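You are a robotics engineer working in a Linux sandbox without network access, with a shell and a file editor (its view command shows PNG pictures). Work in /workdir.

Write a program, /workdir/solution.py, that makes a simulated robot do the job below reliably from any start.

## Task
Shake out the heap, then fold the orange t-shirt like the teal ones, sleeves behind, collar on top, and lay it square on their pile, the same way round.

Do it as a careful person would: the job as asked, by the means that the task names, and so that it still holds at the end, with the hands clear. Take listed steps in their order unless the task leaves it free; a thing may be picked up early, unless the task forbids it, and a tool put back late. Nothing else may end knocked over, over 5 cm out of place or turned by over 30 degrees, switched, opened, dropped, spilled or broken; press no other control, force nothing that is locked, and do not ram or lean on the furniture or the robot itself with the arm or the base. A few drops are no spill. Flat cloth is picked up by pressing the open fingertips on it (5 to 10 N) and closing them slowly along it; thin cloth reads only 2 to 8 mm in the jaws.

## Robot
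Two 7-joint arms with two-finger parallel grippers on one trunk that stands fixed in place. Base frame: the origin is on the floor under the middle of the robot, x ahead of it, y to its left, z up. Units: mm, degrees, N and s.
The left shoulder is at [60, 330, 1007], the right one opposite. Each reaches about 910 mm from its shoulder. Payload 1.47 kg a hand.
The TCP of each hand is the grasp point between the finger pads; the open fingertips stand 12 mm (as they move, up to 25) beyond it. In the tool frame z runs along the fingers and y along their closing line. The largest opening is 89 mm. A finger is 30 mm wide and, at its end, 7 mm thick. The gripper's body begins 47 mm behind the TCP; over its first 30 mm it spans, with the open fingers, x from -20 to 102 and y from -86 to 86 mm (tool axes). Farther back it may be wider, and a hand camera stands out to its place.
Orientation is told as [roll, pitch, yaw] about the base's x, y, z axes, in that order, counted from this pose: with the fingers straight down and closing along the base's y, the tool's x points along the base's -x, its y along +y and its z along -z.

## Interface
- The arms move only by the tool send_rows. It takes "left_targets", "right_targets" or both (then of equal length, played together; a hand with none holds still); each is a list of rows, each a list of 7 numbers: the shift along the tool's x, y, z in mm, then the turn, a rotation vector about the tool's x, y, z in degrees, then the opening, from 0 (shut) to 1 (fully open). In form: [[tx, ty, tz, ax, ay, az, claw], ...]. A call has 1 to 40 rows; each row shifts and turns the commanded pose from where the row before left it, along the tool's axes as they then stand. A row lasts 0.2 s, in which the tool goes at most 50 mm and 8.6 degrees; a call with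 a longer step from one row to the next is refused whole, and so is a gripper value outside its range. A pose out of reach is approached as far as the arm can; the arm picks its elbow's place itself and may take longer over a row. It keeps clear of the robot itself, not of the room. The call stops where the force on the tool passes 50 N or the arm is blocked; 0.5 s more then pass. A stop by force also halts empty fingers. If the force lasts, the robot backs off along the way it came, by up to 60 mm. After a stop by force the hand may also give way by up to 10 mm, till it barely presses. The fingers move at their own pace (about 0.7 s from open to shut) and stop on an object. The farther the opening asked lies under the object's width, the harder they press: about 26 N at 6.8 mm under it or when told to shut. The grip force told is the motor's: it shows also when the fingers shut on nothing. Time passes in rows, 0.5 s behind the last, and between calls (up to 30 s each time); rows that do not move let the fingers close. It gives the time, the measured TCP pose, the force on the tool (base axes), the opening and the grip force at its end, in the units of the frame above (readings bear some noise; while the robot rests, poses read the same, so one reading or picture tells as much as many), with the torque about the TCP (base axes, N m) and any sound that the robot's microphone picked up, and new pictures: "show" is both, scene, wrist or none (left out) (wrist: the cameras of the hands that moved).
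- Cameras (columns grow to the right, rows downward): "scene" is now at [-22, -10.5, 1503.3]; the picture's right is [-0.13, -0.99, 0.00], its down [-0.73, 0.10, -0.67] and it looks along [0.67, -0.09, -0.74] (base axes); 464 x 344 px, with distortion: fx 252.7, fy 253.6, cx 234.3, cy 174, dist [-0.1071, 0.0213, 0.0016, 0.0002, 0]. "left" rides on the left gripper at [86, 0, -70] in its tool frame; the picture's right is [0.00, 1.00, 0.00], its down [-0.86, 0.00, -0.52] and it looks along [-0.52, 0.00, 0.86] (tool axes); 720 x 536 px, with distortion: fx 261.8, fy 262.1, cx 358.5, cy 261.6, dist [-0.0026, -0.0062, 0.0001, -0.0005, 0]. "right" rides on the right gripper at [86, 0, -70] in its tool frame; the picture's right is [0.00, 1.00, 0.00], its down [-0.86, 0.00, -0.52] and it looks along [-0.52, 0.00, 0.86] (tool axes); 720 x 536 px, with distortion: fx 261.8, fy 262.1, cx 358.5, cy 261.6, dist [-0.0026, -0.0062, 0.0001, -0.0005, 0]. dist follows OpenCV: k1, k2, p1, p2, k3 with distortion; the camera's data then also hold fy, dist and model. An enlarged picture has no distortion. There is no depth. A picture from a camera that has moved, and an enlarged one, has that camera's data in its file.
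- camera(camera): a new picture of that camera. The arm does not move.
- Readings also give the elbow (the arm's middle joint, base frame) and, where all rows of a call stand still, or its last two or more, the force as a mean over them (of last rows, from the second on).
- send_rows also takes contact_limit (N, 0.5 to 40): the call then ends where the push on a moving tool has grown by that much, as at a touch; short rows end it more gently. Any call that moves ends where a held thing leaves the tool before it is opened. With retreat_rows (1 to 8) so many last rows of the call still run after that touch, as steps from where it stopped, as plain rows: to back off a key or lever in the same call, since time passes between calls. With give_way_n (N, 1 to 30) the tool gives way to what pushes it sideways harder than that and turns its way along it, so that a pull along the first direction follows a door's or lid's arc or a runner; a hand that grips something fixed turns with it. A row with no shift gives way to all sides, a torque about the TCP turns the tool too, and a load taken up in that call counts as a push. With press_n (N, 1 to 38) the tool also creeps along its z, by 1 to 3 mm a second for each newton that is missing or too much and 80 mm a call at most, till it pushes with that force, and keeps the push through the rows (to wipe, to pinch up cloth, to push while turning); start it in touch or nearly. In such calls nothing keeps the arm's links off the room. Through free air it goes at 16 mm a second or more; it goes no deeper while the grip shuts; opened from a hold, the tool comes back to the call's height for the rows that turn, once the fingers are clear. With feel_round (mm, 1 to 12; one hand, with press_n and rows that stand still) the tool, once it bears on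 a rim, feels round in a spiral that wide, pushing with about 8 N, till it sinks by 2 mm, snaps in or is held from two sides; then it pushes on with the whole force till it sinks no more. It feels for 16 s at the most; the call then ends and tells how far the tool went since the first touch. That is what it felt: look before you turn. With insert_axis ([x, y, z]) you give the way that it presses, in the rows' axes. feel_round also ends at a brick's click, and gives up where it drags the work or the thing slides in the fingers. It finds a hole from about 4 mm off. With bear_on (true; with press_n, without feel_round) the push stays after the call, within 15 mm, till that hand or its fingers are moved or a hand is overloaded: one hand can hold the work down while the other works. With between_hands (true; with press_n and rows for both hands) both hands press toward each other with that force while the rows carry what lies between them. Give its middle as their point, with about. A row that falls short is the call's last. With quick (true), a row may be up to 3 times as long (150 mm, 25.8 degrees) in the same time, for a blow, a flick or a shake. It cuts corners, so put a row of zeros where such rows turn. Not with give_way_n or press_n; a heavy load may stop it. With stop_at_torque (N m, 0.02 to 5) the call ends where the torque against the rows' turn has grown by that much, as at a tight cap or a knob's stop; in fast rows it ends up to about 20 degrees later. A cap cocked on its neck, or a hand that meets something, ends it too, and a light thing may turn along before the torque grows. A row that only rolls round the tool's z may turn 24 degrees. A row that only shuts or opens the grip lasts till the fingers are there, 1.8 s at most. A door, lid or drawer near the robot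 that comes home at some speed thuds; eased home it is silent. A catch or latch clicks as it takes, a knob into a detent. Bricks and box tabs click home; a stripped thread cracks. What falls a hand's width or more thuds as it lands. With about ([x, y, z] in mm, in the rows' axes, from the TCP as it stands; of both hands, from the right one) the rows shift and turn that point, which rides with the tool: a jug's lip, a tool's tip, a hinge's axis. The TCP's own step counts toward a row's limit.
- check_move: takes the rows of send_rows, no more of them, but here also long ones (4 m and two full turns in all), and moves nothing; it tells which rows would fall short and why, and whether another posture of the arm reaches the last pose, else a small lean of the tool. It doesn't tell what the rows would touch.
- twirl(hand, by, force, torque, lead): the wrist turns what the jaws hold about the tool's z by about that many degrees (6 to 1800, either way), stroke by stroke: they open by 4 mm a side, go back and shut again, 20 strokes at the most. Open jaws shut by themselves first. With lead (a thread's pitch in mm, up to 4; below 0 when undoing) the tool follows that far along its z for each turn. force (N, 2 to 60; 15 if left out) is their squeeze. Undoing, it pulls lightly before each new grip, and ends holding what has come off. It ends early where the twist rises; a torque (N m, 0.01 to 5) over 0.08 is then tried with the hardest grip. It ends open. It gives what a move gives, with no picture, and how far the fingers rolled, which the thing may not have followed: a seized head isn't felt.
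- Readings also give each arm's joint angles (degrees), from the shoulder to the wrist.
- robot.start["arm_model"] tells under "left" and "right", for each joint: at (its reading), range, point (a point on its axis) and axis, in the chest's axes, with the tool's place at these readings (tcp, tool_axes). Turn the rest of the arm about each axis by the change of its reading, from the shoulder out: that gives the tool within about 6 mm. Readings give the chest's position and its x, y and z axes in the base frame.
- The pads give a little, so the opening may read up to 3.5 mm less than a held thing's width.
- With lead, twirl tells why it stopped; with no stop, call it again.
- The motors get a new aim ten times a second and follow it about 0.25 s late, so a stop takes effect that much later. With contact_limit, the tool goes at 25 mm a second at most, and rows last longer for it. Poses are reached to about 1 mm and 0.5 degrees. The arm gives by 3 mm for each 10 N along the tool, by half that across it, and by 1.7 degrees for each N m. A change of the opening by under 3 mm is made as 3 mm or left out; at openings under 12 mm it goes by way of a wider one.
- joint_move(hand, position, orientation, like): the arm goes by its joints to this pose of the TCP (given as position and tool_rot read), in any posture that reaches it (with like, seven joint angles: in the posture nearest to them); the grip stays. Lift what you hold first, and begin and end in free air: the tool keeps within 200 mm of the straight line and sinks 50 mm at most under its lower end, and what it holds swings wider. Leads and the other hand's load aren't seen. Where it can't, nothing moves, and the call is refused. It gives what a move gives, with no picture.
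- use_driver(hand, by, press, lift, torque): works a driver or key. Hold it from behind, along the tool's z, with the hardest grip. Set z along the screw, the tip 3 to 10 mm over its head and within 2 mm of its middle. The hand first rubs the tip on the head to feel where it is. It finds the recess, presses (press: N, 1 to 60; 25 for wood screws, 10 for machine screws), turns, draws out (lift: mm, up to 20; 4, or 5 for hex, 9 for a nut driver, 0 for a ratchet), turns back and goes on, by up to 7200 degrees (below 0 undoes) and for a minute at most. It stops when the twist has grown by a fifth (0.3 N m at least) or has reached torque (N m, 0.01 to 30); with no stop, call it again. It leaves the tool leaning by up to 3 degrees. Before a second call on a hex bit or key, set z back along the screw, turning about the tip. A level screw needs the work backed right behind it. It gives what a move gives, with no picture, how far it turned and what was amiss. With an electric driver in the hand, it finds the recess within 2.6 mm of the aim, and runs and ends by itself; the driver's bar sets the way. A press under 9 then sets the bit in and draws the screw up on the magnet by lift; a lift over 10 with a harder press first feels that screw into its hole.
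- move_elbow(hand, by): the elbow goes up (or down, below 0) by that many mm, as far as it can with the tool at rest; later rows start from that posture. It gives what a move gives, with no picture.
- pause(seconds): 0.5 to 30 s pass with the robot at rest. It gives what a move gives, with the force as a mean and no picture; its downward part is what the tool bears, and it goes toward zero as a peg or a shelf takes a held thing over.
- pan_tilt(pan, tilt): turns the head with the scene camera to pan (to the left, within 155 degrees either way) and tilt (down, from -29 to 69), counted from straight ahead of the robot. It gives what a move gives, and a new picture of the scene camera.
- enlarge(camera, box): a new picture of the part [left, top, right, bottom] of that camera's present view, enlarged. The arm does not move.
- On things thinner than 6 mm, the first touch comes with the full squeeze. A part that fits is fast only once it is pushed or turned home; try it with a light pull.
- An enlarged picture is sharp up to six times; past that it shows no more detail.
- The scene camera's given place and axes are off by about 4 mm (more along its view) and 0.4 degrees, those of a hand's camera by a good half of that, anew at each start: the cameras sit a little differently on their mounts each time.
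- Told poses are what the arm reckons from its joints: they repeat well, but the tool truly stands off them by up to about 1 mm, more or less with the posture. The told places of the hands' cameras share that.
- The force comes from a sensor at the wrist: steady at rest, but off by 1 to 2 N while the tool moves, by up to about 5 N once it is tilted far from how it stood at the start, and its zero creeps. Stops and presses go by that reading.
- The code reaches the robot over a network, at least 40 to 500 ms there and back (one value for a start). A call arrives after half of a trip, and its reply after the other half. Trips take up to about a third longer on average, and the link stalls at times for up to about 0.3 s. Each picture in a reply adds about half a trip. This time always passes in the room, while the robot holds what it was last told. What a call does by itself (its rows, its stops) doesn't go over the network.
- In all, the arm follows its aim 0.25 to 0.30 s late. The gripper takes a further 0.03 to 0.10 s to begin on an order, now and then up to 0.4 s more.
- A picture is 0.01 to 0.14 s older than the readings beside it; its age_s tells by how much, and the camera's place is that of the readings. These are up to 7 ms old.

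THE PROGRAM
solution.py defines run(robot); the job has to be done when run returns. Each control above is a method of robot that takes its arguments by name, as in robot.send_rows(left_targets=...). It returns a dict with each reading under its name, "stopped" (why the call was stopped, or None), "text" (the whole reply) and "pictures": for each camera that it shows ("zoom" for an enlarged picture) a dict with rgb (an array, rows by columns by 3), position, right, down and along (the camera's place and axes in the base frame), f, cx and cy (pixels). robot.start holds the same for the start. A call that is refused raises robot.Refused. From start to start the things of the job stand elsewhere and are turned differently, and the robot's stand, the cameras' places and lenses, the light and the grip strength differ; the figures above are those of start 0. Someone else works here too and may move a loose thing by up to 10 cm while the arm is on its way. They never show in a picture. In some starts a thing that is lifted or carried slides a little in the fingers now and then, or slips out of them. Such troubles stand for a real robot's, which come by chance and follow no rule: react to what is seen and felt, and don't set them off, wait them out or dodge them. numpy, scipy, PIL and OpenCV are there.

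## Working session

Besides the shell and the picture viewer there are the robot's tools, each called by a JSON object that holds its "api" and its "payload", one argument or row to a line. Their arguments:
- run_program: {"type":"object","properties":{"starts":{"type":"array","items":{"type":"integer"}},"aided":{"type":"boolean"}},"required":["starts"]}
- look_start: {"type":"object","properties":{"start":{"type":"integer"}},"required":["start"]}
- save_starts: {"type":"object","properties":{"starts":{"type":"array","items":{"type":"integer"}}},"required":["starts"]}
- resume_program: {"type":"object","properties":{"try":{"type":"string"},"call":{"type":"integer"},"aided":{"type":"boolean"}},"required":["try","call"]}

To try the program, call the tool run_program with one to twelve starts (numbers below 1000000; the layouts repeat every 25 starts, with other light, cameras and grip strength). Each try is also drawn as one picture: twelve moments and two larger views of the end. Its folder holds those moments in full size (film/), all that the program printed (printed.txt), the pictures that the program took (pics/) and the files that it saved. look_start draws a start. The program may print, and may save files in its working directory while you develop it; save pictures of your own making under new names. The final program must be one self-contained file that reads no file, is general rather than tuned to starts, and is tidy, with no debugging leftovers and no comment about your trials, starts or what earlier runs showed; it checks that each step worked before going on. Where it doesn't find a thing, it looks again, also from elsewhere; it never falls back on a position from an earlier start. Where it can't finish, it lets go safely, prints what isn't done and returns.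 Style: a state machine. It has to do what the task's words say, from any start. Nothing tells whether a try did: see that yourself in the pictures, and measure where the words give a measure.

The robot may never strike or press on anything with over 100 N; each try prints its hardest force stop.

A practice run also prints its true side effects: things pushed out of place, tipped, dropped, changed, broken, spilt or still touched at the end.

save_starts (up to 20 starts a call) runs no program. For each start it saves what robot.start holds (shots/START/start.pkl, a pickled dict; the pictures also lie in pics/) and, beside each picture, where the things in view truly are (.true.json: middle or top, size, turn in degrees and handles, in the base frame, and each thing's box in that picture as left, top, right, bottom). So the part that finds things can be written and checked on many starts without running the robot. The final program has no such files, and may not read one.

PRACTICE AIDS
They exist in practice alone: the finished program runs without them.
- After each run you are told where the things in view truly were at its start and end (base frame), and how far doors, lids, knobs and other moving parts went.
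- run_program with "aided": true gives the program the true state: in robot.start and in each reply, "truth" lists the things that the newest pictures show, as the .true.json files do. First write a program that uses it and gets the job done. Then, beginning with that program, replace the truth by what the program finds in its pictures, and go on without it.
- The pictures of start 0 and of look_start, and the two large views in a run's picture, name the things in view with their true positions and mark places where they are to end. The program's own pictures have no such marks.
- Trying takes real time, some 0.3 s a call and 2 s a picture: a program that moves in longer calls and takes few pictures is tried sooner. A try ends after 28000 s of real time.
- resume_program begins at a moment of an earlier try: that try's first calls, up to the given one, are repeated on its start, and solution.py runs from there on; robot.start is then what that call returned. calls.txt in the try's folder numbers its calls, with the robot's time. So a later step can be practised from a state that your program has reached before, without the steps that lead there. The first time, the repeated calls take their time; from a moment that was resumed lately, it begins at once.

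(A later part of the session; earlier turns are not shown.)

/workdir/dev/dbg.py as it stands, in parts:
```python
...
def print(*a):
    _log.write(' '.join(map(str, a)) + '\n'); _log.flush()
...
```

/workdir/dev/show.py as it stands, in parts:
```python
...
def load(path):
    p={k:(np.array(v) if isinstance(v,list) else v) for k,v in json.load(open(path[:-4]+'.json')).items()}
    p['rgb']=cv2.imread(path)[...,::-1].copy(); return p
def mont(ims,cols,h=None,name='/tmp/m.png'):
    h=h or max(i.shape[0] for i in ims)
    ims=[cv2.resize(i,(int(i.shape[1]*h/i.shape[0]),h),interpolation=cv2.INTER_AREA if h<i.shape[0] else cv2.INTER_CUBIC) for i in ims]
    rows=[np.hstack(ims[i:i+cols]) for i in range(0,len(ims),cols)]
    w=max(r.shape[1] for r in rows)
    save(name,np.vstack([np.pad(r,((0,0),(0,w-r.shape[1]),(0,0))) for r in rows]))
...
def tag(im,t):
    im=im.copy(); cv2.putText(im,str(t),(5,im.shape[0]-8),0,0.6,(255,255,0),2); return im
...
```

```bash
cd /workdir; sed -n 800,1160p dev/core.py
```

```text
        self.smooth = False
        self.missing = 'the shirt is not folded on the pile'
        self.arms.move(*({hand: shifted(p, front.along * ahead + left * SIDE[hand] * STACK_PULL / 2, up,
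                                        -left * SIDE[hand] * (STACK_ROLL - STACK_LEAN) * min(up / 140, 1))
                          for hand, p in held.items()} | {'step': 30}
                         for ahead, up in ((10, 35), (60, 140), (100, 240), (60, self.pile_top - self.table + 280))))
        self.lay_on_pile()
        return self.inspect

    def inspect(self):
        """Measures the packet against the pile; one that is not neat is folded anew."""
        frame, length, width = self.pile
        self.arms.park(self.table + PARK_HEIGHT, ['right'])
        views = [View(self.closeup(frame.at(0, side * width / 2)), self.pile_top + 12, gap=35) for side in (-1, 1)]
        self.view = view = views[1]
        if not all(view.shirt.any() for view in views):
            raise Trouble('the shirt is not on the pile')
        overhangs = find_overhangs(views, self.pile)
        beyond = np.concatenate(overhangs)
        uncovered = opened(view.teal, 3) & (ndimage.distance_transform_edt(~view.shirt) > MOST_SHORTFALL + 10)
        front = find_front(view, frame.along, width)
        if not front or abs((front.at(PRINT_TO_COLLAR, 0) - frame.origin) @ across(frame.along)) > MOST_SHORTFALL:
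            self.missing = 'the shirt on the pile is not smooth, with its collar in the middle'
        elif uncovered.sum() > 300:
            self.missing = 'the shirt does not cover the pile'
        elif max(edge.max() - np.median(edge) for edge in overhangs) > MOST_PROTRUSION:
            self.missing = 'a part of the shirt sticks out'
        elif beyond.max() > MOST_OVERHANG + 2 * (self.tries['stack'] - 1) or beyond.min() < -MOST_SHORTFALL:
            self.missing = 'the shirt is not square on the pile (%.0f mm off)' % abs(beyond).max()
        else:
            print('The shirt lies folded on the pile, within %.0f mm of its edges.' % abs(beyond).max())
            return self.finish
        print('inspect: %s' % self.missing)
        return self.fetch if self.tries['stack'] < MOST_TRIES['stack'] else self.give_up

    def fetch(self):
        """Lifts the shirt with one hand where two cannot get on with it, as from the pile."""
        middle = points(self.view.shirt).mean(0)
        self.view = View(self.closeup(middle), self.surface(middle) + 10)
        inside = np.minimum(ndimage.distance_transform_edt(self.view.shirt), 30) * self.pinchable()
        if inside.max() < 5:
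            raise Trouble('the shirt cannot be reached')
        places = points(inside == inside.max())
        place = places[places[:, 0].argmax()]
        hand = 'left' if place[1] > 0 else 'right'
        self.arms.park(self.table + PARK_HEIGHT)
        self.take({hand: self.end_grip(hand, self.within_reach(hand, place), 20)})
        self.smooth, self.mishaps, self.shakes = False, 0, 0
        self.missing = 'the shirt is not folded on the pile'
        self.arms.move({hand: shifted(self.arms.poses()[hand], up=250), 'step': 30})
        return self.recover

    def recover(self):
        """Puts down what is still held: straight away, or drawn out on the table if it is high up."""
        arms = self.arms
        poses = arms.poses()
        if any(poses[hand][2] - p[2] > 200 for hand, p in arms.pinched.items()):
            arms.pinched = {hand: arms.pinched[hand] for hand in arms.holding}
            self.withdraw([hand for hand in SIDE if hand not in arms.holding])
            if arms.holding:
                self.draw_aslant()
            self.fresh_side = self.hem_guess = None
        elif arms.pinched:
            arms.move({hand: shifted(poses[hand], up=min(0, max(p[2], self.surface(poses[hand][:2])) + 12 - poses[hand][2]))
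                       for hand, p in arms.pinched.items()} | {'step': 25})
        if arms.pinched:
            arms.release(-8 * unit(0), claw=0.45)
        self.withdraw(SIDE)
        return self.look

    def give_up(self):
        """Lets go and reports what is left undone."""
        print('Not done: %s.' % self.missing)
        self.arms.holding.clear()
        try:
            self.arms.move({hand: shifted(p, up=2, claw=0.6) for hand, p in self.arms.poses(self.arms.aim).items()})
            self.finish()
        except (Trouble, self.robot.Refused) as trouble:
            print('The hands could not be drawn back: %s' % trouble)

    def finish(self):
        self.arms.move({hand: shifted(p, up=max(0, self.table + 160 - p[2]))
                        for hand, p in self.arms.poses(self.arms.aim).items()})

    # -- seeing

    def pictures_from(self, xy, height):
        """A wide and an enlarged picture from the left hand."""
        wide = self.arms.move({'left': pose(xy, self.table + height, (18, 0), claw=1)}, show='wrist')['left']
        return [wide, self.robot.enlarge(camera='left', box=[130, 0, 590, 342])['pictures']['zoom']]

    def overview(self, aside=0):
        return self.pictures_from((610, 50 + aside), 410)

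    def closeup(self, xy):
        return self.pictures_from(np.clip(xy - (40, 0), (450, 0), (720, 500)), 290)

    def feel_table(self, view):
        """Measures the table's height by touching a bare spot."""
        spots = points(eroded(view.wood, 50))
        if not len(spots):
            raise Trouble('no bare spot of the table is in view')
        above = pose(spots[np.linalg.norm(spots - (540, 160), axis=1).argmin()], self.table + 32, claw=0.35)
        self.arms.move({'left': shifted(above, up=140)}, {'left': shifted(above, up=30)}, {'left': above, 'step': 12})
        self.arms.press({'left': above}, PRESS)
        self.table = self.arms.tip('left')[2]
        self.arms.move({'left': shifted(above, up=140)})

    def map_obstacles(self):
        """Finds what stands on the table, and a free lane between it and the pile."""
        view = self.view
        x, y = np.indices(EXTENT) + CORNER[:, None, None]
        own_hand = (x < self.edge + 200) & (y < -290)
        standing = opened(view.grey & ~view.shirt & (x > self.edge + 40) & ~own_hand, 8)
        taken = points((standing | opened(view.teal, 5)) & (x < self.edge + 470))[:, 1]
        self.lane = min(max(LANE, taken[taken < 0].max(initial=-300) + 190), taken[taken > 0].min(initial=300) - 190)
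        self.obstacles = ~eroded(~standing, 26)      # from one side, rims seem farther off than they are

    def pinchable(self):
        """The part of the table within reach and clear of what stands on it."""
        allowed = eroded(~self.obstacles, 10)
        allowed[:int(self.edge) + 8 - CORNER[0]] = allowed[FARTHEST_PINCH - CORNER[0]:] = False
        return allowed

    def within_reach(self, hand, xy):
        """The place on the shirt nearest to xy that this hand can pinch."""
        cloth = np.r_[[xy], points(eroded(self.view.shirt, 10) & self.pinchable())]
        cloth = cloth[np.linalg.norm(cloth - SHOULDER[hand][:2], axis=1) < PINCH_REACH]
        if not len(cloth):
            raise Trouble('the %s hand cannot reach the shirt' % hand)
        return cloth[np.linalg.norm(cloth - xy, axis=1).argmin()]

    def surface(self, xy):
        """Height of what lies under a place: the pile or the table."""
        frame, length, width = self.pile
        offset = xy - frame.origin
        on_pile = abs(offset @ frame.along) < length / 2 + 15 and abs(offset @ across(frame.along)) < width / 2 + 15
        return self.pile_top if on_pile else self.table

    def headroom(self, p):
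        """How far the hand's knuckles and camera stay above what lies under them."""
        return min(z - (self.table + 85 if values_at(self.obstacles, [(x, y)])[0] else self.surface(np.array([x, y])))
                   for x, y, z in p[:3] + HAND_BODY @ axes(p).T)

    def clear_grip(self, hand, xy, z, spins, claw, lean=(0, 0)):
        """The most upright touching pose that is in reach and has headroom; `spins` maps spins to their cost."""
        def cost(p):
            faults = max(0, 15 - self.headroom(p)) + max(0, arm_span(hand, p) - ARM_LENGTH)
            return spins[p[5]] + np.hypot(*p[3:5]) + 8 * faults

        best = min((touching(hand, xy, z, spin, claw, lean) for spin in spins if abs(spin) < 135), key=cost)
        if self.headroom(best) < 15:
            best = min((touching(hand, xy, z, spin, claw, lean + tilt * unit(spin))
                        for spin in spins for tilt in (0, -10, 10, -20, 20) if abs(spin) < 135), key=cost)
        if self.headroom(best) < 0 or np.hypot(*best[3:5]) > 52:
            raise Trouble('there is no room for the %s hand' % hand)
        return best

    def end_grip(self, hand, xy, thickness, lean=(0, 0)):
        spins = {-SIDE[hand] * off: off for off in (0, 30, 60, 90)}
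        return self.clear_grip(hand, xy, self.surface(xy) + thickness, spins, 0.42, lean)

    @staticmethod
    def lean_past(hand, place, other):
        """The nearer of two hands in line leans its wrist back, away from the other arm."""
        if other[0] - place[0] <= IN_LINE:
            return 0, 0
        ahead, aside = place - SHOULDER[hand][:2]
        room = np.clip((ahead - np.sqrt(max(CRAMPED ** 2 - aside ** 2, 0))) / HAND_LENGTH, 0, 1)
        return min(np.interp(abs(other[1] - place[1]), (100, ABREAST), (NEAR_LEAN, 0)), np.degrees(np.arcsin(room))), 0

    def lies_ready(self):
        """Whether the shirt lies at full length and width, in the lane, collar away from the robot."""
        front = self.front
        hem = np.median(front.ends(self.view.shirt, np.arange(-60.0, 61, 5))[0])
        low, high = front.sides(self.view.shirt, np.arange(hem + 40, -40, 10))
        halves = [self.pile.width / 2 if self.tucks[side] else BODY_WIDTH / 2 for side in (-1, 1)]
        return (abs(hem + PRINT_TO_HEM) < 35 and np.median(high - low) > sum(halves) - 22 and abs(bearing(front.along)) < 10
                and abs(front.origin[1] - self.lane) < 50 and abs(front.origin[0] - PRINT_TO_HEM - self.edge) < 45)

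    def choose_fold(self):
        edges = self.front.sides(self.view.shirt, np.arange(20 - PRINT_TO_HEM, PRINT_TO_COLLAR, 4))
        for self.side, edge in zip((-1, 1), edges):
            if (edge * self.side).max() > self.pile.width / 2 + 16 and self.tucks[self.side] < 2:
                return self.tuck
        return self.nudge if self.nudge_needed() > 11 else self.stack

    def nudge_needed(self):
        """How far the pile's side should be pushed to bring its collar end within the right arm's reach."""
        frame, length, width = self.pile
        room = frame.sample(self.view.wood, 0.3 * length + np.arange(-20.0, 21), width / 2 + np.arange(60.0, 110))
        lacking = length / 2 - STACK_SHORT - self.farthest_over_pile(width / 2 - 24, self.pile_top + length)
        return min(0.8 * lacking, MOST_NUDGE - self.nudged) if room.mean() > 0.5 else 0

    def still_there(self, picture, xy):
        """Whether a hand's camera sees the cloth round xy as the last look did."""
        view = View([picture], self.view.z)
        around = xy + np.mgrid[-45:46:3, -45:46:3].reshape(2, -1).T
        known = values_at((view.orange | view.wood) & (view.rgb.max(2) < 250), around) > 0.9
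        changed = abs(values_at(view.orange, around) - values_at(self.view.orange, around)) > 0.5
        return known.mean() < 0.25 or changed[known].mean() < 0.25

    # -- handling

    def take(self, grips, drift=None, hover=95, press=PRESS):
        """Hovers over the grips, makes sure the cloth has not been moved, and pinches it."""
        above = {hand: shifted(p, up=hover) for hand, p in grips.items()}
        legs = [above]
        if len(grips) == 2:
            gap = grips['left'][:2] - grips['right'][:2]
            near = 'left' if gap[0] < 0 else 'right'
            if abs(gap[0]) > abs(gap[1]):
                legs.insert(0, above | {near: shifted(above[near], (100, 190 * SIDE[near]), 50, -above[near][3:5])})
            elif gap[1] < 240:
                legs.insert(0, {hand: shifted(p, (0, 60 * SIDE[hand]), 30) for hand, p in above.items()})
        pictures = self.arms.move(*legs, show='wrist')
        if not all(self.still_there(pictures[hand], p[:2]) for hand, p in grips.items()):
            raise Trouble('the shirt has been moved')
        self.arms.pinch(grips, {hand: 7 * SIDE[hand] * -across(unit(p[5])) if drift is None else drift
                                for hand, p in grips.items()}, press)

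    def take_ends(self, ends):
        """Pinches two ends; if they lie too close for that, the first is drawn aside before the second."""
        grips = {hand: self.end_grip(hand, end, 0, self.lean_past(hand, end, ends[OTHER[hand]]))
                 for hand, end in ends.items()}
        gap = ends['left'] - ends['right']
        if abs(gap[0]) > IN_LINE or gap[1] > ABREAST:
            self.take(grips, hover=130)
            return
        first, second = ('right', 'left') if ends['left'][1] > 0 else ('left', 'right')
        side = SIDE[first]
        self.arms.move({second: pose((540, side * min(side * ends[first][1] - 300, -210)), self.table + 200, claw=0.42)})
        self.take({first: grips[first]}, hover=130)
        held = self.arms.poses()[first]
        way = unit(side * np.clip(abs(bearing(ends[first] - ends[second])), 70, 110))
        place = np.maximum(ends[second] + 215 * way, (self.edge + 50, -np.inf))
        height = max(held[2], self.surface(place)) + 28
        self.arms.move({first: pose(held, height, held[3:5], held[5])}, {first: pose(place, height)})
        self.take({second: grips[second]}, hover=130)

    def lift_and_shake(self, spins):
        """Lifts the shirt clear, draws it taut and shakes it. Returns half the hands' gap and the sight."""
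        arms = self.arms
        held = arms.poses()
        start, gap = (held['left'][:2] + held['right'][:2]) / 2, held['left'][:2] - held['right'][:2]
        centre, z = np.array([HANG_X, 0]), self.table + HANG_HEIGHT
        half, angle = max(0.45 * np.linalg.norm(gap), 105), wrapped(bearing(gap), -90)
        legs = [{hand: shifted(p, up=40) for hand, p in held.items()}]
        for share, lower in ((0.2, 230), (0.6, 90), (1, 0)):
            middle, reach = start + share * (centre - start), half * unit(angle + share * (90 - angle))
            legs.append({hand: in_reach(hand, pose(middle + SIDE[hand] * reach, z - lower, (1 - share) * p[3:5],
                                                   p[5] + share * (spins[hand] - p[5])), limit=ARM_LENGTH - 18)
                         for hand, p in held.items()})
        arms.move(*legs)
        self.fresh_side, self.hem_guess = None, None
        arms.move({hand: shifted(p, (0, SIDE[hand] * (285 - half))) for hand, p in arms.poses().items()} | {'step': 5},
                  contact_limit=TAUT)
        half = arms.half_gap() - 1.5 * TAUT
        top = abreast(centre, half, z + 80, spins)
        bottom = {hand: shifted(p, up=-100) for hand, p in top.items()}
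        arms.move(top)
        pictures = arms.move(*(leg | {'step': 140} for leg in (bottom, bottom, top, top, bottom, bottom)),
                             quick=True, show='scene')
        return half, find_hanging(pictures['scene'], self.table, np.r_[centre, z - 20])

    def draw_out(self, half, spins, hanging, x_end=None, sweep=8):
        """Lowers the hanging shirt while drawing it toward the robot, and lets go at x_end, clear of the pile."""
        depth, y = np.clip(hanging.depth, 220, HANG_LENGTH), self.lane - np.clip(hanging.middle, -50, 50)
        x_end = x_end or np.clip(FAR_END - depth, self.edge + 30, self.edge + 70)
        frame, length, width = self.pile
        nearby = points(self.obstacles[:int(x_end) + 130 - CORNER[0], :-CORNER[1]])[:, 1]
        left = min(y + half, frame.at(np.array([-length, length]) / 2, -width / 2)[:, 1].min() - 40)
        right = max(left - 2 * half, RIGHT_LIMIT, nearby.max(initial=-np.inf) + 35)
        y_end, half_end = (left + right) / 2, (left - right) / 2
        last = abreast(np.array([x_end, y_end]), half_end, self.table + 30, spins, lean=(HEM_LEAN, 0))
        for p in last.values():
            p[2] = self.table + 5 + clearance(p, 0.3)
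        first = np.array([min(x_end + depth + 15, 895), y, self.table + depth + 15, half])
        legs = []
        for share in (0, 0, 1 / 3, 2 / 3, 1):
            x, y, z, half = first + share * (np.array([x_end + 35, y_end, last['left'][2] + 22, half_end]) - first)
            legs.append(abreast(np.array([x, y]), half, z, spins, lean=(HEM_LEAN * share, 0)) | {'step': 38 if share else 48})
        self.arms.move(*legs, last | {'step': 20})
        self.arms.release(-sweep * unit(0))
        self.mishaps = 0

    def draw_aslant(self):
        """Draws out a shirt that hangs in no known way; from one hand it goes across the lane."""
        arms = self.arms
        half = min(arms.half_gap(), 200) * (len(arms.holding) - 1)
        aslant = sum(SIDE[hand] for hand in arms.holding)
        way = ((HANG_X, 0, 510), (FAR_END + 50, -70, 490), (self.edge + 90, 170, 125), (self.edge + 70, 180, 15))
        arms.move({hand: shifted(p, up=max(0, self.table + 400 - p[2])) for hand, p in arms.poses(arms.holding).items()},
                  *({hand: pose((x, self.lane + aslant * y + SIDE[hand] * half), self.table + up) for hand in arms.holding}
                    | {'step': 38} for x, y, up in way))

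    def withdraw(self, hands):
        """Opens and raises empty hands, then parks them."""
        raised = {hand: shifted(p, up=max(0, self.surface(p[:2]) + 95 - p[2]), claw=0.4)
                  for hand, p in self.arms.poses(hands).items()}
        if raised:
            height = self.table + PARK_HEIGHT + 80
            self.arms.move(raised, {hand: pose((min(p[0], 720), p[1] + 70 * SIDE[hand]), max(p[2], height), spin=p[5], claw=0.4)
                                    for hand, p in raised.items()})
            self.arms.park(height, hands)

    def turn(self, half):
        """Lays the hem down a quarter turn round, for the hands to swap corners. Returns its middle."""
        x = self.edge + 45 + half
        spins = dict.fromkeys(SIDE, 90)
        legs = [abreast(np.array([x, self.lane + y]), half, self.table + up, spins, angle, lean)
                for y, up, angle, lean in ((40, 445, 50, (0, 0)), (110, 430, 20, (15, 0)), (120, 220, 0, (18, 0)),
                                           (-15, 45, 0, (20, 0)), (-45, 30, 0, (20, 0)))]
        for p in legs[-1].values():
            p[2] = self.table + 5 + clearance(p, 0.3)
        self.arms.move(*legs[:3], legs[3] | {'step': 35}, legs[4] | {'step': 18})
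        self.arms.release(HEM_SWEEP * unit(-90))
        self.mishaps = 0
        return np.array([x, self.lane - 65])

    def farthest_over_pile(self, half, z):
        """The farthest u over the pile to which the right hand can carry the packet."""
        us = np.arange(-200.0, 201)
        offsets = np.c_[self.pile.frame.at(us, -half), np.full(len(us), z)] - SHOULDER['right']
        return us[np.linalg.norm(offsets, axis=1) < FULL_REACH].max(initial=us[0])

    def over_pile(self, half, u, z, roll):
        """Poses that hold the packet's fold across the pile at u."""
        frame = self.pile.frame
        u = min(u, self.farthest_over_pile(half, z))
        ahead, left = np.r_[frame.along, 0], np.r_[across(frame.along), 0]
        along = Rotation.from_rotvec(-LAY_LEAN * left, degrees=True).apply((0, 0, -1))
        return {hand: pointing(hand, np.r_[frame.at(u, side * half), z],
                               *Rotation.from_rotvec(-side * roll * ahead, degrees=True).apply([along, side * left]))
                for hand, side in SIDE.items()}

    def lay_on_pile(self):
        """Touches the collar down at the pile's collar end and draws the fold back to its other end."""
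        arms, half, length = self.arms, self.arms.half_gap(), self.pile.length
        top = self.pile_top + length - STACK_BITE + 2
        first, last = min(length / 2 - STACK_SHORT, self.farthest_over_pile(half, top)), STACK_BITE - length / 2
        ready = self.over_pile(half, first - 10, top + 32, STACK_ROLL)
        arms.move(self.over_pile(half, -length / 2, top + 55, STACK_ROLL) | {'step': 30},
                  ready | {'step': 22}, ready | {'rows': 4})
        arms.move(self.over_pile(half, first, top + 32, STACK_ROLL) | {'rows': 2},
                  *(self.over_pile(half, first + share * (last - first), top + share * (self.pile_top + 26 - top),
                                   STACK_ROLL + (STACK_LEAN - STACK_ROLL) * share ** 2) | {'step': step}
                    for share, step in ((0, 48), (0.2, 25), (0.5, 22), (0.85, 20))),
                  self.over_pile(half, last, self.pile_top + 17, STACK_LEAN) | {'step': 10})
        arms.release(-45 * self.pile.frame.along, claw=0.35, sink=SINK)


def run(robot):
    Job(robot).run()
```

```bash
cd /workdir; cat dev/dbg.py; cat dev/build.sh; cat dev/v21.py; cat dev/show.py; cat /tmp/b.sh; cat dev/ed.py
```

```text
# ---- dev wrapper
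import builtins, pickle, time, sys
_log = open('log.txt', 'w'); _t0 = time.time(); D = dict(T=None, P=None, n=0, clock=0)
def print(*a):
    _log.write(' '.join(map(str, a)) + '\n'); _log.flush()
def _note(l):
    for t in l.get('truth', []) or []:
        if 'orange' in t['name']: D['T'] = t; D['fresh'] = True
        if 'teal' in t['name'] and t['centre'][2] > 765: D['P'] = t
        if 'basket' in t['name']:
            if 'B' in D and np.hypot(*np.subtract(t['centre'], D['B'])[:2]) > 4: print('BASKET', D['B'], t['centre'])
            if 'B' not in D or np.hypot(*np.subtract(t['centre'], D['B'])[:2]) > 4: D['B'] = t['centre']
def _keep(tag, pics):
    D['n'] += 1; pickle.dump(dict(pictures=pics, T=D['T'], P=D['P']), open('%02d_%s.pkl' % (D['n'], tag), 'wb'))
class Proxy:
    def __init__(s, r): s.r = r; s.start = r.start; s.Refused = r.Refused; _note(r.start); s.k = 0
    def __getattr__(s, name):
        def call(**k):
            fs = []; f = sys._getframe(1)
            while f and len(fs) < 4: fs.append(f.f_code.co_name); f = f.f_back
            if name == 'send_rows' and D.get('trace') and fs[1] == 'tuck' and len(k['left_targets']) > 12:
                n = len(k['left_targets']); cuts = [0] + list(range(8, n, 2)) + [n]
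                for a, b in zip(cuts, cuts[1:]):
                    l = s.r.send_rows(left_targets=k['left_targets'][a:b], right_targets=k['right_targets'][a:b], show='scene'); _note(l)
                    h = min(SIDE, key=lambda h: l[h + '_position'][0]); print('TRACE', h, np.int_(l[h + '_position'] + 25 * (Rotation.from_euler('xyz', l[h + '_tool_rot'], degrees=True).as_matrix() @ [0, 0, -1.])).tolist(), np.int_(D['T']['own_corners']).tolist())
                return l
            if name == 'send_rows' and D.get('slips'):
                for sl in D['slips']:
                    where, hands, share = sl[:3]; rows = k.get(hands[0] + '_targets')
                    if '<'.join(fs).startswith('move<' + where) and rows and rows[0][6] == 0 and len(rows) > 4 and (len(sl) < 4 or sl[3] in k):
                        D['slips'].remove(sl); n = int(len(rows) * share); print('INJECT', sl)
                        for h in SIDE:
                            if h + '_targets' in k: k[h + '_targets'] = k[h + '_targets'][:n] + [[0] * 6 + [c if h in hands else 0] for c in (.35, .35, .35, .35, 0, 0, 0, 0)]
                        break
            D['fresh'] = False; l = getattr(s.r, name)(**k); _note(l); s.k += 1; D['clock'] = l.get('clock', D['clock'])
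            if name in ('enlarge', 'camera'): return l
            print('#%d %s t=%.1f w=%.0f' % (s.k, '<'.join(x for x in fs if x not in ('move', 'run', 'inner')), l['clock'], time.time() - _t0), ' | '.join(
                '%s %s op%.1f F%s e%.0f' % (h[0], np.int_(np.round(l[h + '_position'] + 25 * (Rotation.from_euler('xyz', l[h + '_tool_rot'], degrees=True).as_matrix() @ [0, 0, -1.]))).tolist(), l[h + '_opening'], l[h + '_ft_force'], l[h + '_elbow'][1]) + ' q%s' % np.int_(l[h + '_joint angles']).tolist() for h in SIDE))
            extra = [t for t in l['text'].split('\n') if t and not any(t.startswith(x) for x in ('clock', 'left_', 'right_', 'chest', 'head', 'left joints', 'right joints', 'stops so'))]
            extra = [t for t in extra if 'as much as was asked' not in t]
            if extra: print('  !!', extra)
            if D['fresh'] and 'own_corners' in D['T']: print('     T', np.int_(D['T']['own_corners']).tolist(), D['T']['neck'], D['T']['lies_open'], D['T']['top_z'])
            return l
        return call
def _wrap(name, fmt=lambda r: r):
    f = globals()[name]
    def inner(*a, **k):
        r = f(*a, **k); print('  ', name, fmt(r)); return r
    globals()[name] = inner
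np.set_printoptions(precision=2, suppress=True, legacy='1.25' if np.__version__ >= '2' else False)
for _n in ('surface_height', 'find_pile', 'find_hem', 'find_front', 'find_ends', 'find_hanging'): _wrap(_n)
_wrap('find_overhangs', lambda r: [np.int_(e[np.linspace(0, len(e) - 1, min(5, len(e))).astype(int)]).tolist() for e in r])
def _final(tag):
    fr = Frame(np.array(D['P']['centre'][:2]), unit(D['P']['yaw'] + 90)); T = D['T']
    uv = lambda q: (int((np.array(q[:2]) - fr.origin) @ fr.along), int((np.array(q[:2]) - fr.origin) @ across(fr.along)))
    cs = sorted(map(uv, T['corners'])); cs = sorted(cs[:2], key=lambda q: q[1]) + sorted(cs[2:], key=lambda q: q[1])
    print(tag, *cs, 'w', cs[1][1] - cs[0][1], cs[3][1] - cs[2][1], 'neck', uv(T['neck']), 'own', *map(uv, T['own_corners']), 'top', T['top_z'], 'pile', D['P']['centre'][:2], D['P']['yaw'])
class DevJob(Job):
    last = 'survey'
    def pictures_from(s, xy, height):
        p = Job.pictures_from(s, xy, height); who = sys._getframe(2).f_code.co_name
        _keep({'look': s.last, 'inspect': 'final'}.get(who, who), dict(left=p[0], zoom=p[1]))
        if who == 'inspect' and xy[1] > s.pile.frame.origin[1]:
            c = project(s.robot.start['pictures']['scene'], np.array([[[*s.pile.frame.origin, 790.]]])); u, v = int(c[0][0, 0]), int(c[1][0, 0])
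            _keep('oblique', dict(zoom=s.robot.enlarge(camera='scene', box=[u - 60, v - 45, u + 60, v + 45])['pictures']['zoom'])); _final('FINAL')
            if D.get('fail_first'): globals().update(MOST_OVERHANG=-50 if s.tries['stack'] == 1 else 17)
        if who == 'sight_pile' and D['P']: print('PILE', D['P']['centre'], D['P']['yaw'])
        return p
    def lay_on_pile(s):
        l = s.robot.camera(camera='scene'); c = project(l['pictures']['scene'], ((s.arms.tip('left') + s.arms.tip('right')) / 2 - (0, 0, 120))[None, None]); u, v = int(c[0][0, 0]), int(c[1][0, 0])
        _keep('carry', dict(zoom=s.robot.enlarge(camera='scene', box=[u - 70, v - 52, u + 70, v + 52])['pictures']['zoom'])); print('   CARRY', D['T'] and D['T']['own_corners'])
        return Job.lay_on_pile(s)
    def nudge_needed(s):
        r = Job.nudge_needed(s); fr, l, w = s.pile; print('NEED %.0f lacking %.0f' % (r, l / 2 - STACK_SHORT - s.farthest_over_pile(w / 2 - 24, s.pile_top + l))); return r
    def map_obstacles(s): Job.map_obstacles(s); print('   edge', s.edge, 'lane', s.lane, 'table', s.table, 'pile_top', s.pile_top, 'obst', points(s.obstacles).min(0, initial=999)[0], points(s.obstacles).max(0, initial=-999)[1], s.mishaps, s.hem_guess)
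    def still_there(s, picture, xy):
        view = View([picture], s.view.z); around = xy + np.mgrid[-45:46:3, -45:46:3].reshape(2, -1).T
        known = values_at((view.orange | view.wood) & (view.rgb.max(2) < 250), around) > 0.9; changed = abs(values_at(view.orange, around) - values_at(s.view.orange, around)) > 0.5
        print('   still', xy, round(known.mean(), 2), round(changed[known].mean(), 2) if known.any() else None)
        return Job.still_there(s, picture, xy) or D.get('trust')
    def choose_fold(s):
        if not s.tucks[1] + s.tucks[-1]: print('OFF %.0f' % ((points(s.view.print).mean(0) - s.front.origin) @ across(s.front.along)))
        lo, hi = s.front.sides(s.view.shirt, np.arange(-240., 150, 30)); print('   strip', np.int_(lo).tolist(), np.int_(hi).tolist()); return Job.choose_fold(s)
def _state(name):
    def inner(s):
        print('==', name, 'table', s.table)
        if name != 'look': s.last = name
        if D['clock'] > D['limit'] and name not in ('inspect', 'stack', 'pat'): print('dev time limit'); return None
        return getattr(Job, name)(s)
    inner.__name__ = name; setattr(DevJob, name, inner)
for _n in [n for n in MOST_TRIES.keys() | {'look', 'inspect', 'pat'} if hasattr(Job, n)]: _state(_n)
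def run(robot):
    k = FS.get((round(robot.start['pictures']['scene']['f'], 1), round(robot.start['left_position'][0], 1))); D['limit'] = LIMIT
    V = VARS.get(k, VARS.get('all', {})); print(k, {a: b for a, b in V.items() if a != 'TUCK_PATH'}); D.update({a: b for a, b in V.items() if a.islower()}); globals().update({a: b for a, b in V.items() if not a.islower()})
    D.setdefault('trust', TRUST)
    DevJob(Proxy(robot)).run()
#!/bin/sh
cd /workdir; cat dev/core.py dev/fs.py dev/$1.py dev/dbg.py > solution.py; python3 -m py_compile solution.py && echo built
LIMIT = 560; TRUST = False
VARS = {'all': {}}
import sys,glob,json,pickle; sys.path.insert(0,'/workdir/dev')
from cam import *
def load(path):
    p={k:(np.array(v) if isinstance(v,list) else v) for k,v in json.load(open(path[:-4]+'.json')).items()}
    p['rgb']=cv2.imread(path)[...,::-1].copy(); return p
def mont(ims,cols,h=None,name='/tmp/m.png'):
    h=h or max(i.shape[0] for i in ims)
    ims=[cv2.resize(i,(int(i.shape[1]*h/i.shape[0]),h),interpolation=cv2.INTER_AREA if h<i.shape[0] else cv2.INTER_CUBIC) for i in ims]
    rows=[np.hstack(ims[i:i+cols]) for i in range(0,len(ims),cols)]
    w=max(r.shape[1] for r in rows)
    save(name,np.vstack([np.pad(r,((0,0),(0,w-r.shape[1]),(0,0))) for r in rows]))
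def top(path,z=743,box=(400,950,-350,350),s=1.0):
    p=load(path) if isinstance(path,str) else path
    return grid(ortho(p,z,*box,s),*box,s)
def tag(im,t):
    im=im.copy(); cv2.putText(im,str(t),(5,im.shape[0]-8),0,0.6,(255,255,0),2); return im
def pk(path):
    d=pickle.load(open(path,'rb')); p=d['pictures']; return p.get('zoom') or p.get('left'), d.get('T')
def toppk(path,box=(400,950,-300,300),s=1.0,z=743):
    p,T=pk(path); im=ortho(p,z,*box,s)
    if T:
        for q,c in zip(T['own_corners']+[T['neck']],[(0,255,0)]*2+[(0,255,255)]*2+[(255,0,255)]):
            cv2.circle(im,(int((box[3]-q[1])/s),int((box[1]-q[0])/s)),3,c,-1)
    for x in range(-(-box[0]//100)*100,box[1],100): cv2.putText(im,'-%d'%x,(0,int((box[1]-x)/s)+4),0,0.4,(255,255,255))
    for y in range(-(-box[2]//100)*100,box[3],100): cv2.putText(im,'|%d'%y,(int((box[3]-y)/s)-1,10),0,0.4,(255,255,255))
    return tag(im,path.split('/')[-2][4:]+' '+path.split('/')[-1][:-4]+(' %.2f'%T['lies_open'] if T else ''))
def stages(run,starts,tags,h=300):
    ims=[]
    for s in starts:
        fs=sorted(glob.glob(f'/workdir/runs/{run}_start{s}/*.pkl')); fs=[f for f in fs if any(f[:-4].endswith(t) for t in tags)]
        row=[toppk(f,(450,850,180,520),1.0,800) if 'final' in f else toppk(f,(410,910,-230,230)) for f in fs]
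        ims.append(np.hstack([cv2.resize(i,(int(i.shape[1]*h/i.shape[0]),h),interpolation=cv2.INTER_AREA) for i in row]))
    mont(ims,1,h)
def finals(run,starts,h=250,cols=9,extra=('carry','oblique')):
    ims=[]
    for s in starts:
        f=sorted(glob.glob(f'/workdir/runs/{run}_start{s}/*_final.pkl'))
        if not f: continue
        d=pickle.load(open(f[-1],'rb')); P=d['P']; box=(470,820,195,515); im=toppk(f[-1],box,1.0,797)
        if P:
            a=np.radians(P['yaw']+90); u=np.array([np.cos(a),np.sin(a)]); v=np.array([-u[1],u[0]])
            c=[np.array(P['centre'][:2])+i*114.5*u+j*94.5*v for i,j in ((1,1),(1,-1),(-1,-1),(-1,1))]
            cv2.polylines(im,[np.int32([(box[3]-q[1],box[1]-q[0]) for q in c])],True,(0,255,255),1)
        ims.append(im)
        for t in extra:
            g=sorted(glob.glob(f'/workdir/runs/{run}_start{s}/*_{t}.pkl'))
            if g: r=pk(g[-1])[0]['rgb']; w=r.shape[1]; ims.append(np.ascontiguousarray(r[:,w//7:w-w//7]))
    mont(ims,cols,h)
def brief(run,starts):
    for s in starts:
        out=[]; n=0
        for l in open(f'/workdir/runs/{run}_start{s}/log.txt'):
            l=l.strip()
            if l.startswith('=='):
                if l.split()[1]!='look': out.append(l.split()[1])
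            elif l.startswith('!!'):
                n+=1
                l=l[3:].replace('hand out of reach, approached as far as the arm can: ','').replace('the arm would meet the other arm','MEET')
                if n<4: out.append(l[:110])
            elif l[0] not in '#T' and not l.startswith(('find_','still','strip','surface','edge','hardest','CARRY')) or l.startswith('The'): out.append('<'+l[:230]+'>')
        if n>3: out.append('(%d !!)'%n)
        print(' '.join(out))
def seq(run,s,first=0,last=99,cols=6,h=270,box=(380,930,-330,330)):
    fs=[f for f in sorted(glob.glob(f'/workdir/runs/{run}_start{s}/*.pkl')) if not any(t in f for t in ('carry','second','oblique','survey','sight'))]
    return [toppk(f,box) for f in fs if first<=int(f.split('/')[-1].split('_')[0])<=last]
def packets(run,starts,which=(-1,),cols=6,h=330,oblique=True):
    ims=[]
    for s in starts:
        fs=sorted(glob.glob(f'/workdir/runs/{run}_start{s}/*.pkl')); idx=[i for i,f in enumerate(fs) if 'oblique' in f]
        for w in which:
            if not idx: continue
            i=idx[w]; d=pickle.load(open(fs[i-1],'rb')); P=d['P']; cx,cy=map(int,P['centre'][:2]); box=(cx-150,cx+150,cy-136,cy+136)
            a,b=toppk(fs[i-1],box,.8,794),toppk(fs[i-2],box,.8,794); m=a.shape[1]//2; im=a.copy(); im[:-30,m:]=b[:-30,m:]
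            t=np.radians(P['yaw']+90); u=np.array([np.cos(t),np.sin(t)]); v=np.array([-u[1],u[0]])
            c=[np.array(P['centre'][:2])+i*114.5*u+j*94.5*v for i,j in ((1,1),(1,-1),(-1,-1),(-1,1))]
            cv2.polylines(im,[np.int32([((box[3]-q[1])/.8,(box[1]-q[0])/.8) for q in c])],True,(0,255,255),1); ims.append(im)
        if oblique and idx: r=pk(fs[idx[which[-1]]])[0]['rgb']; w=r.shape[1]; ims.append(np.ascontiguousarray(r[:,w//7:w-w//7]))
    mont(ims,cols,h)
cd /workdir/dev; r=$1; shift; python3 -c "
from show import *
import sys
brief('$r',sys.argv[1:])" "$@" | sed -E 's/<NEED[^>]*> ?//g; s/<PILE[^>]*> ?//g; s/<None \{\}> //; s/ own \([^t]*top/ top/g; s/ pile \[[^>]*>/>/g; s/The shirt lies folded on the pile, within/OK/; s/ of its edges.//; s/; the commanded pose is now the measured one//g; s/shake_out/sh/g' | cut -c1-${W:-900}
class Ed:
    def __init__(s,f='/workdir/dev/core.py'): s.f=f; s.s=open(f).read()
    def rep(s,a,b,n=1):
        assert s.s.count(a)==n,(a,s.s.count(a)); s.s=s.s.replace(a,b)
    def between(s,a,b,new):
        i=s.s.index(a); j=s.s.index(b,i); s.s=s.s[:i]+new+s.s[j:]
    def save(s): open(s.f,'w').write(s.s)
```

```bash
cd /workdir; grep -n -E "find_pile|surface_height|edge " runs/021_start77/log.txt | head -8; echo; grep -v "^     T" runs/021_start94/log.txt | cut -c1-200 | head -30; ls runs/021_start94 runs/021_start77 | head -60; W=1500 /tmp/b.sh 021 77 80 81 76
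```

```text
11:   surface_height 740.7
24:   surface_height 776.1
25:   find_pile Pile(frame=Frame(origin=array([639.62, 350.58]), along=array([-0.35,  0.94])), length=182.0, width=216.0)
33:   edge 451.0 lane 9.0 table 740.1 pile_top 782.1 obst 625.0 -191.0 0 None
79:   edge 451.0 lane 9.0 table 740.1 pile_top 782.1 obst 625.0 -192.0 0 HemGuess(middle=None, inward=array([-1.,  0.]), tries=3)
115:   edge 451.0 lane 9.0 table 740.1 pile_top 782.1 obst 625.0 -191.0 0 HemGuess(middle=array([635.26, -56.  ]), inward=array([0., 1.]), tries=2)
151:   edge 451.0 lane 9.0 table 740.1 pile_top 782.1 obst 625.0 -190.0 0 HemGuess(middle=array([451.,   9.]), inward=array([1., 0.]), tries=1)
179:   edge 451.0 lane 9.0 table 740.1 pile_top 782.1 obst 625.0 -191.0 0 None

None {}
== survey table 767.7
#1 park<survey t=3.8 w=3 l [600, 221, 983] op88.8 F[0.2, -0.2, -0.1] e303 q[13, 14, -1, 92, 0, 73, 11] | r [434, -322, 1033] op88.8 F[0.2, 0.1, 0.0] e-215 q[-54, -30, 43, 121, 20, 82, 161]
#2 park<survey t=7.5 w=6 l [600, 220, 983] op88.8 F[0.1, -0.1, 0.0] e303 q[13, 14, -1, 92, 0, 73, 11] | r [600, -219, 983] op88.8 F[0.3, 0.1, -0.1] e-307 q[9, 14, 2, 91, 0, 73, 12]
#3 pictures_from<pictures_from<overview t=9.5 w=10 l [610, 50, 1178] op88.8 F[-0.4, -0.1, 0.1] e252 q[28, 21, 4, 54, -11, 88, 30] | r [600, -220, 983] op88.8 F[-0.1, -0.1, 0.4] e-308 q[9, 14, 2, 91, 0
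#5 pictures_from<pictures_from<closeup t=12.0 w=13 l [598, 290, 1058] op88.8 F[-0.2, -0.3, 0.5] e329 q[11, -4, -6, 108, -2, 57, 6] | r [600, -220, 983] op88.8 F[0.5, 0.2, 0.1] e-308 q[9, 14, 2, 91, 0,
   surface_height 725.7
#7 feel_table<survey t=16.1 w=18 l [538, 156, 757] op31.1 F[0.1, -0.1, 0.3] e276 q[18, 23, 1, 119, 0, 37, 20] | r [600, -220, 983] op88.8 F[0.1, 0.5, 0.2] e-308 q[9, 14, 2, 91, 0, 73, 12]
#8 press<feel_table<survey t=17.3 w=19 l [538, 156, 748] op31.1 F[-0.1, -0.1, 0.3] e275 q[18, 24, 1, 119, -1, 36, 20] | r [600, -220, 983] op88.8 F[0.2, 0.1, 0.2] e-308 q[9, 14, 2, 91, 0, 73, 12]
#9 press<feel_table<survey t=18.5 w=20 l [539, 156, 740] op31.1 F[-0.1, -0.1, 0.1] e273 q[18, 25, 1, 119, -1, 35, 20] | r [600, -220, 983] op88.8 F[0.2, 0.3, 0.1] e-308 q[9, 14, 2, 91, 0, 73, 12]
#10 press<feel_table<survey t=19.7 w=20 l [539, 156, 739] op31.6 F[-4.1, 1.5, 8.6] e273 q[18, 25, 1, 119, -1, 34, 20] | r [600, -220, 983] op88.8 F[0.1, 0.3, 0.1] e-308 q[9, 14, 2, 91, 0, 73, 12]
#11 feel_table<survey t=21.3 w=21 l [538, 156, 894] op31.1 F[0.0, -0.1, 0.2] e296 q[18, 10, 1, 112, 0, 57, 20] | r [600, -220, 983] op88.8 F[0.2, -0.1, -0.2] e-307 q[9, 14, 2, 91, 0, 73, 12]
   surface_height 774.4000761542776
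   find_pile None
survey: the teal pile is not in view
== survey table 739.4000761542776
#12 park<survey t=23.5 w=24 l [600, 221, 955] op31.1 F[0.1, -0.3, 0.0] e303 q[12, 15, -1, 95, 0, 69, 11] | r [600, -220, 983] op88.8 F[0.3, -0.1, -0.2] e-307 q[9, 14, 2, 91, 0, 73, 12]
#13 park<survey t=24.4 w=25 l [600, 220, 955] op31.1 F[-0.2, -0.1, -0.1] e303 q[12, 15, -1, 95, 0, 69, 11] | r [600, -221, 955] op88.8 F[-0.1, 0.0, 0.4] e-307 q[9, 15, 2, 95, -1, 69, 12]
#14 pictures_from<pictures_from<overview t=26.0 w=26 l [610, 140, 1148] op88.8 F[0.4, -0.2, -0.3] e296 q[19, 8, 2, 78, -7, 76, 22] | r [600, -220, 955] op88.8 F[0.5, -0.1, 0.2] e-307 q[9, 15, 2, 95, -
survey: the teal pile is not in view
== survey table 739.4000761542776
#16 park<survey t=27.8 w=28 l [600, 220, 955] op88.8 F[0.7, -0.7, 0.5] e304 q[11, 15, 0, 95, 0, 69, 11] | r [600, -220, 955] op88.8 F[0.7, 0.3, 0.3] e-307 q[9, 15, 2, 95, -1, 69, 12]
#17 park<survey t=28.6 w=29 l [600, 221, 955] op88.8 F[0.2, 0.0, 0.0] e304 q[12, 15, 0, 95, 0, 69, 11] | r [600, -220, 955] op88.8 F[0.4, 0.2, 0.5] e-307 q[9, 15, 2, 95, -1, 69, 12]
#18 pictures_from<pictures_from<overview t=30.2 w=31 l [610, 229, 1149] op88.8 F[-0.1, -0.1, -0.3] e316 q[12, 2, 0, 85, -3, 74, 12] | r [600, -220, 954] op88.8 F[0.6, 0.2, 0.3] e-307 q[9, 15, 2, 95, -
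#20 pictures_from<pictures_from<closeup t=33.1 w=35 l [639, 307, 1030] op88.8 F[-0.1, -0.3, 0.1] e325 q[7, 4, -4, 103, 0, 54, 2] | r [600, -220, 954] op88.8 F[0.7, 0.3, 0.2] e-307 q[9, 15, 2, 95, -1, 
   surface_height 741.4000761542776
#22 feel_table<survey t=37.2 w=40 l [545, 140, 774] op31.1 F[-0.1, -0.1, 0.2] e276 q[17, 23, 3, 116, -2, 40, 23] | r [600, -220, 954] op88.8 F[0.6, -0.1, 0.3] e-307 q[9, 15, 2, 95, -1, 69, 12]
#23 press<feel_table<survey t=38.4 w=41 l [545, 140, 765] op31.1 F[-0.2, 0.0, 0.1] e275 q[17, 24, 3, 116, -2, 39, 23] | r [600, -220, 955] op88.8 F[0.5, -0.3, 0.2] e-307 q[9, 15, 2, 95, -1, 69, 12]
#24 press<feel_table<survey t=39.6 w=42 l [545, 139, 756] op31.1 F[-0.1, -0.3, 0.0] e273 q[17, 25, 3, 116, -2, 38, 23] | r [600, -220, 954] op88.8 F[0.7, -0.2, -0.1] e-307 q[9, 15, 2, 95, -1, 69, 12]
#25 press<feel_table<survey t=40.9 w=43 l [546, 139, 747] op31.1 F[-0.3, -0.2, 0.2] e272 q[18, 26, 3, 116, -3, 37, 23] | r [600, -220, 955] op88.8 F[0.4, -0.1, 0.0] e-307 q[9, 15, 2, 95, -1, 69, 12]
runs/021_start77:
01_survey.pkl
02_survey.pkl
03_survey.pkl
04_shake_out.pkl
05_spread.pkl
06_spread.pkl
07_tuck.pkl
08_tuck.pkl
09_carry.pkl
10_recover.pkl
11_fetch.pkl
12_recover.pkl
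13_shake_out.pkl
14_shake_out.pkl
15_shake_out.pkl
16_shake_out.pkl
17_shake_out.pkl
18_shake_out.pkl
calls.txt
film
film.png
log.txt
pics
printed.txt
solution.py

runs/021_start94:
01_survey.pkl
02_survey.pkl
03_survey.pkl
04_survey.pkl
05_survey.pkl
06_survey.pkl
07_survey.pkl
calls.txt
film
film.png
log.txt
pics
printed.txt
solution.py
survey sh spread spread <OFF 8> tuck tuck stack ['right row 28 (row 28: MEET; short by 5.0 mm and 1.0 degrees)'] ['left row 1 (row 1: MEET; short by 9.0 mm and 2.0 degrees)', 'right row 1 (row 1: MEET; short by 19.0 mm and  <stack: stopped in row 1 (left hand): the arm was blocked (hand on the other arm)> recover ['stopped in row 10 (left hand): the force on the tool passed its limit at 65 N (the readings are from after t <recover: stopped in row 10 (left hand): the force on the tool passed its limit at 65 N (the readings are from after the stop) (hand on the other arm)> recover <recover: stopped in row 4 (left hand): the force on the tool passed its limit at 59 N (the readings are from after the stop) (hand on the other arm)> recover <recover: stopped in row 7 (left hand): the arm was blocked (hand on the other arm)> recover <recover: stopped in row 4 (left hand): the force on the tool passed its limit at 53 N (the readings are from after the stop) (hand on the other arm)> recover <recover: stopped in row 5 (right hand): the force on the tool passed its limit at 139 N (the readings are from after the stop) (hand on the other arm)> recover <recover: stopped in row 5 (left hand): the force on the tool passed its limit at 56 N (the readings are from after the stop) (hand on the other arm)> recover <recover: stopped in row 3 (right hand): the force on the tool passed its limit at 50 N (the readings are from after the stop) (hand on the other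 arm)> recover <recover: stopped in ro
survey sh spread <OFF 1> tuck tuck stack inspect <FINAL (-113, -87) (-127, 85) (104, -59) (82, 108) w 172 167 neck (99, 27) top 822.0> <inspect: the shirt on the pile is not smooth, with its collar in the middle> fetch recover sh sh sh spread <OFF -7> tuck tuck stack inspect <FINAL (-105, -88) (-117, 85) (94, -80) (103, 96) w 173 176 neck (107, 20) top 827.0> <inspect: the shirt is not square on the pile (30 mm off)> fetch recover sh ['stopped in row 3 (right hand): the force on the tool passed its limit at 50 N (the readings are from after t <sh: stopped in row 3 (right hand): the force on the tool passed its limit at 50 N (the readings are from after the stop)> recover sh <dev time limit>
survey sh spread spread <OFF 5> tuck tuck ['stopped in row 10 (left hand): the arm was blocked (arm near the other arm); the commanded pose is now the m <tuck: stopped in row 10 (left hand): the arm was blocked (arm near the other arm)> recover ['left row 9 (row 9: MEET; short by 12.0 mm and 0.0 degrees)'] sh sh sh sh sh spread <spread: no cloth in the left hand> recover sh sh spread <OFF 2> tuck <dev time limit>
survey sh sh sh sh spread <OFF 9> tuck sh sh sh sh spread spread <OFF 8> tuck tuck stack inspect <FINAL (-103, -84) (-99, 78) (105, -91) (105, 78) w 162 169 neck (111, -6) top 825.0> <OK 11 mm>
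```

```bash
cd /workdir/dev; python3 -c "
from show import *
ims=[]
for f in ['021_start94/01_survey','021_start94/02_survey','021_start94/03_survey','021_start77/01_survey','021_start77/02_survey','021_start77/03_survey']:
    d=pickle.load(open('/workdir/runs/'+f+'.pkl','rb')); ims.append(tag(d['pictures']['zoom']['rgb'],f)); print(d['P'] and (d['P']['centre'],d['P']['yaw']))
mont(ims,3,400)
"; head -30 /workdir/runs/021_start77/log.txt | cut -c1-120
```

```text
([634.0, 303.0, 771.0], -86.0)
([634.0, 303.0, 771.0], -86.0)
([634.0, 303.0, 771.0], -86.0)
([643.0, 349.0, 771.0], -69.0)
([643.0, 349.0, 771.0], -69.0)
([643.0, 349.0, 771.0], -69.0)
None {}
== survey table 774.7
#1 park<survey t=3.8 w=2 l [600, 220, 989] op88.8 F[-0.2, 0.1, -0.3] e302 q[14, 14, -3, 90, 0, 75, 11] | r [412, -210, 1
     T [[714, -55, 741], [642, -64, 741], [586, 39, 741], [690, -136, 741]] [551.0, -37.0, 745.0] 0.2 851.0
#2 park<survey t=8.0 w=5 l [600, 220, 990] op88.8 F[-0.2, 0.2, -0.1] e302 q[14, 14, -3, 90, 0, 74, 10] | r [600, -220, 9
     T [[714, -55, 741], [642, -64, 741], [586, 39, 741], [690, -136, 741]] [551.0, -37.0, 745.0] 0.2 851.0
#3 pictures_from<pictures_from<overview t=9.9 w=8 l [610, 51, 1184] op88.8 F[0.5, -0.2, 0.3] e248 q[29, 23, 2, 51, -10, 
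     T [[714, -55, 741], [642, -64, 741], [586, 39, 741], [690, -136, 741]] [551.0, -37.0, 745.0] 0.2 851.0
#5 pictures_from<pictures_from<closeup t=12.9 w=12 l [604, 321, 1065] op88.8 F[0.1, -0.4, 0.7] e332 q[10, -3, -8, 106, -
     T [[714, -55, 741], [642, -64, 741], [586, 39, 741], [690, -136, 741]] [551.0, -37.0, 745.0] 0.2 851.0
   surface_height 740.7
#7 feel_table<survey t=17.1 w=18 l [540, 160, 773] op30.8 F[0.1, -0.2, 0.4] e279 q[18, 21, 0, 119, 0, 39, 19] | r [600, 
     T [[714, -55, 741], [642, -64, 741], [586, 39, 741], [690, -136, 741]] [551.0, -37.0, 745.0] 0.2 851.0
#8 press<feel_table<survey t=18.4 w=19 l [540, 160, 763] op30.8 F[0.3, 0.0, 0.0] e278 q[18, 22, 0, 119, 0, 37, 19] | r [
     T [[714, -55, 741], [642, -64, 741], [586, 39, 741], [690, -136, 741]] [551.0, -37.0, 745.0] 0.2 851.0
#9 press<feel_table<survey t=19.8 w=20 l [540, 160, 755] op30.8 F[0.0, 0.1, -0.4] e276 q[18, 23, 0, 119, 0, 36, 19] | r 
     T [[714, -55, 741], [642, -64, 741], [586, 39, 741], [690, -136, 741]] [551.0, -37.0, 745.0] 0.2 851.0
#10 press<feel_table<survey t=21.1 w=21 l [539, 160, 745] op30.8 F[-0.2, -0.4, -0.1] e275 q[18, 24, 0, 119, 0, 35, 19] |
     T [[714, -55, 741], [642, -64, 741], [586, 39, 741], [690, -136, 741]] [551.0, -37.0, 745.0] 0.2 851.0
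#11 press<feel_table<survey t=22.4 w=22 l [540, 160, 740] op30.8 F[-2.9, 0.6, 6.3] e273 q[18, 25, 0, 119, 0, 34, 20] | r
     T [[714, -55, 741], [642, -64, 741], [586, 39, 741], [690, -136, 741]] [551.0, -37.0, 745.0] 0.2 851.0
#12 feel_table<survey t=23.9 w=23 l [539, 161, 908] op30.8 F[-0.1, 0.1, -0.4] e298 q[18, 9, 1, 111, 0, 59, 19] | r [600,
     T [[714, -55, 741], [642, -64, 741], [586, 39, 741], [690, -136, 741]] [551.0, -37.0, 745.0] 0.2 851.0
   surface_height 776.1
   find_pile Pile(frame=Frame(origin=array([639.62, 350.58]), along=array([-0.35,  0.94])), length=182.0, width=216.0)
== look table 740.1
#13 park<look t=26.0 w=26 l [600, 220, 920] op30.8 F[0.1, 0.1, -0.2] e302 q[13, 16, -1, 99, 0, 63, 11] | r [600, -220, 9
     T [[714, -55, 741], [642, -64, 741], [586, 39, 741], [690, -136, 741]] [551.0, -37.0, 745.0] 0.2 851.0
#14 park<look t=27.1 w=26 l [600, 220, 920] op30.8 F[0.0, 0.0, -0.2] e302 q[13, 16, -1, 99, 0, 63, 11] | r [600, -220, 9
     T [[714, -55, 741], [642, -64, 741], [586, 39, 741], [690, -136, 741]] [551.0, -37.0, 745.0] 0.2 851.0
```

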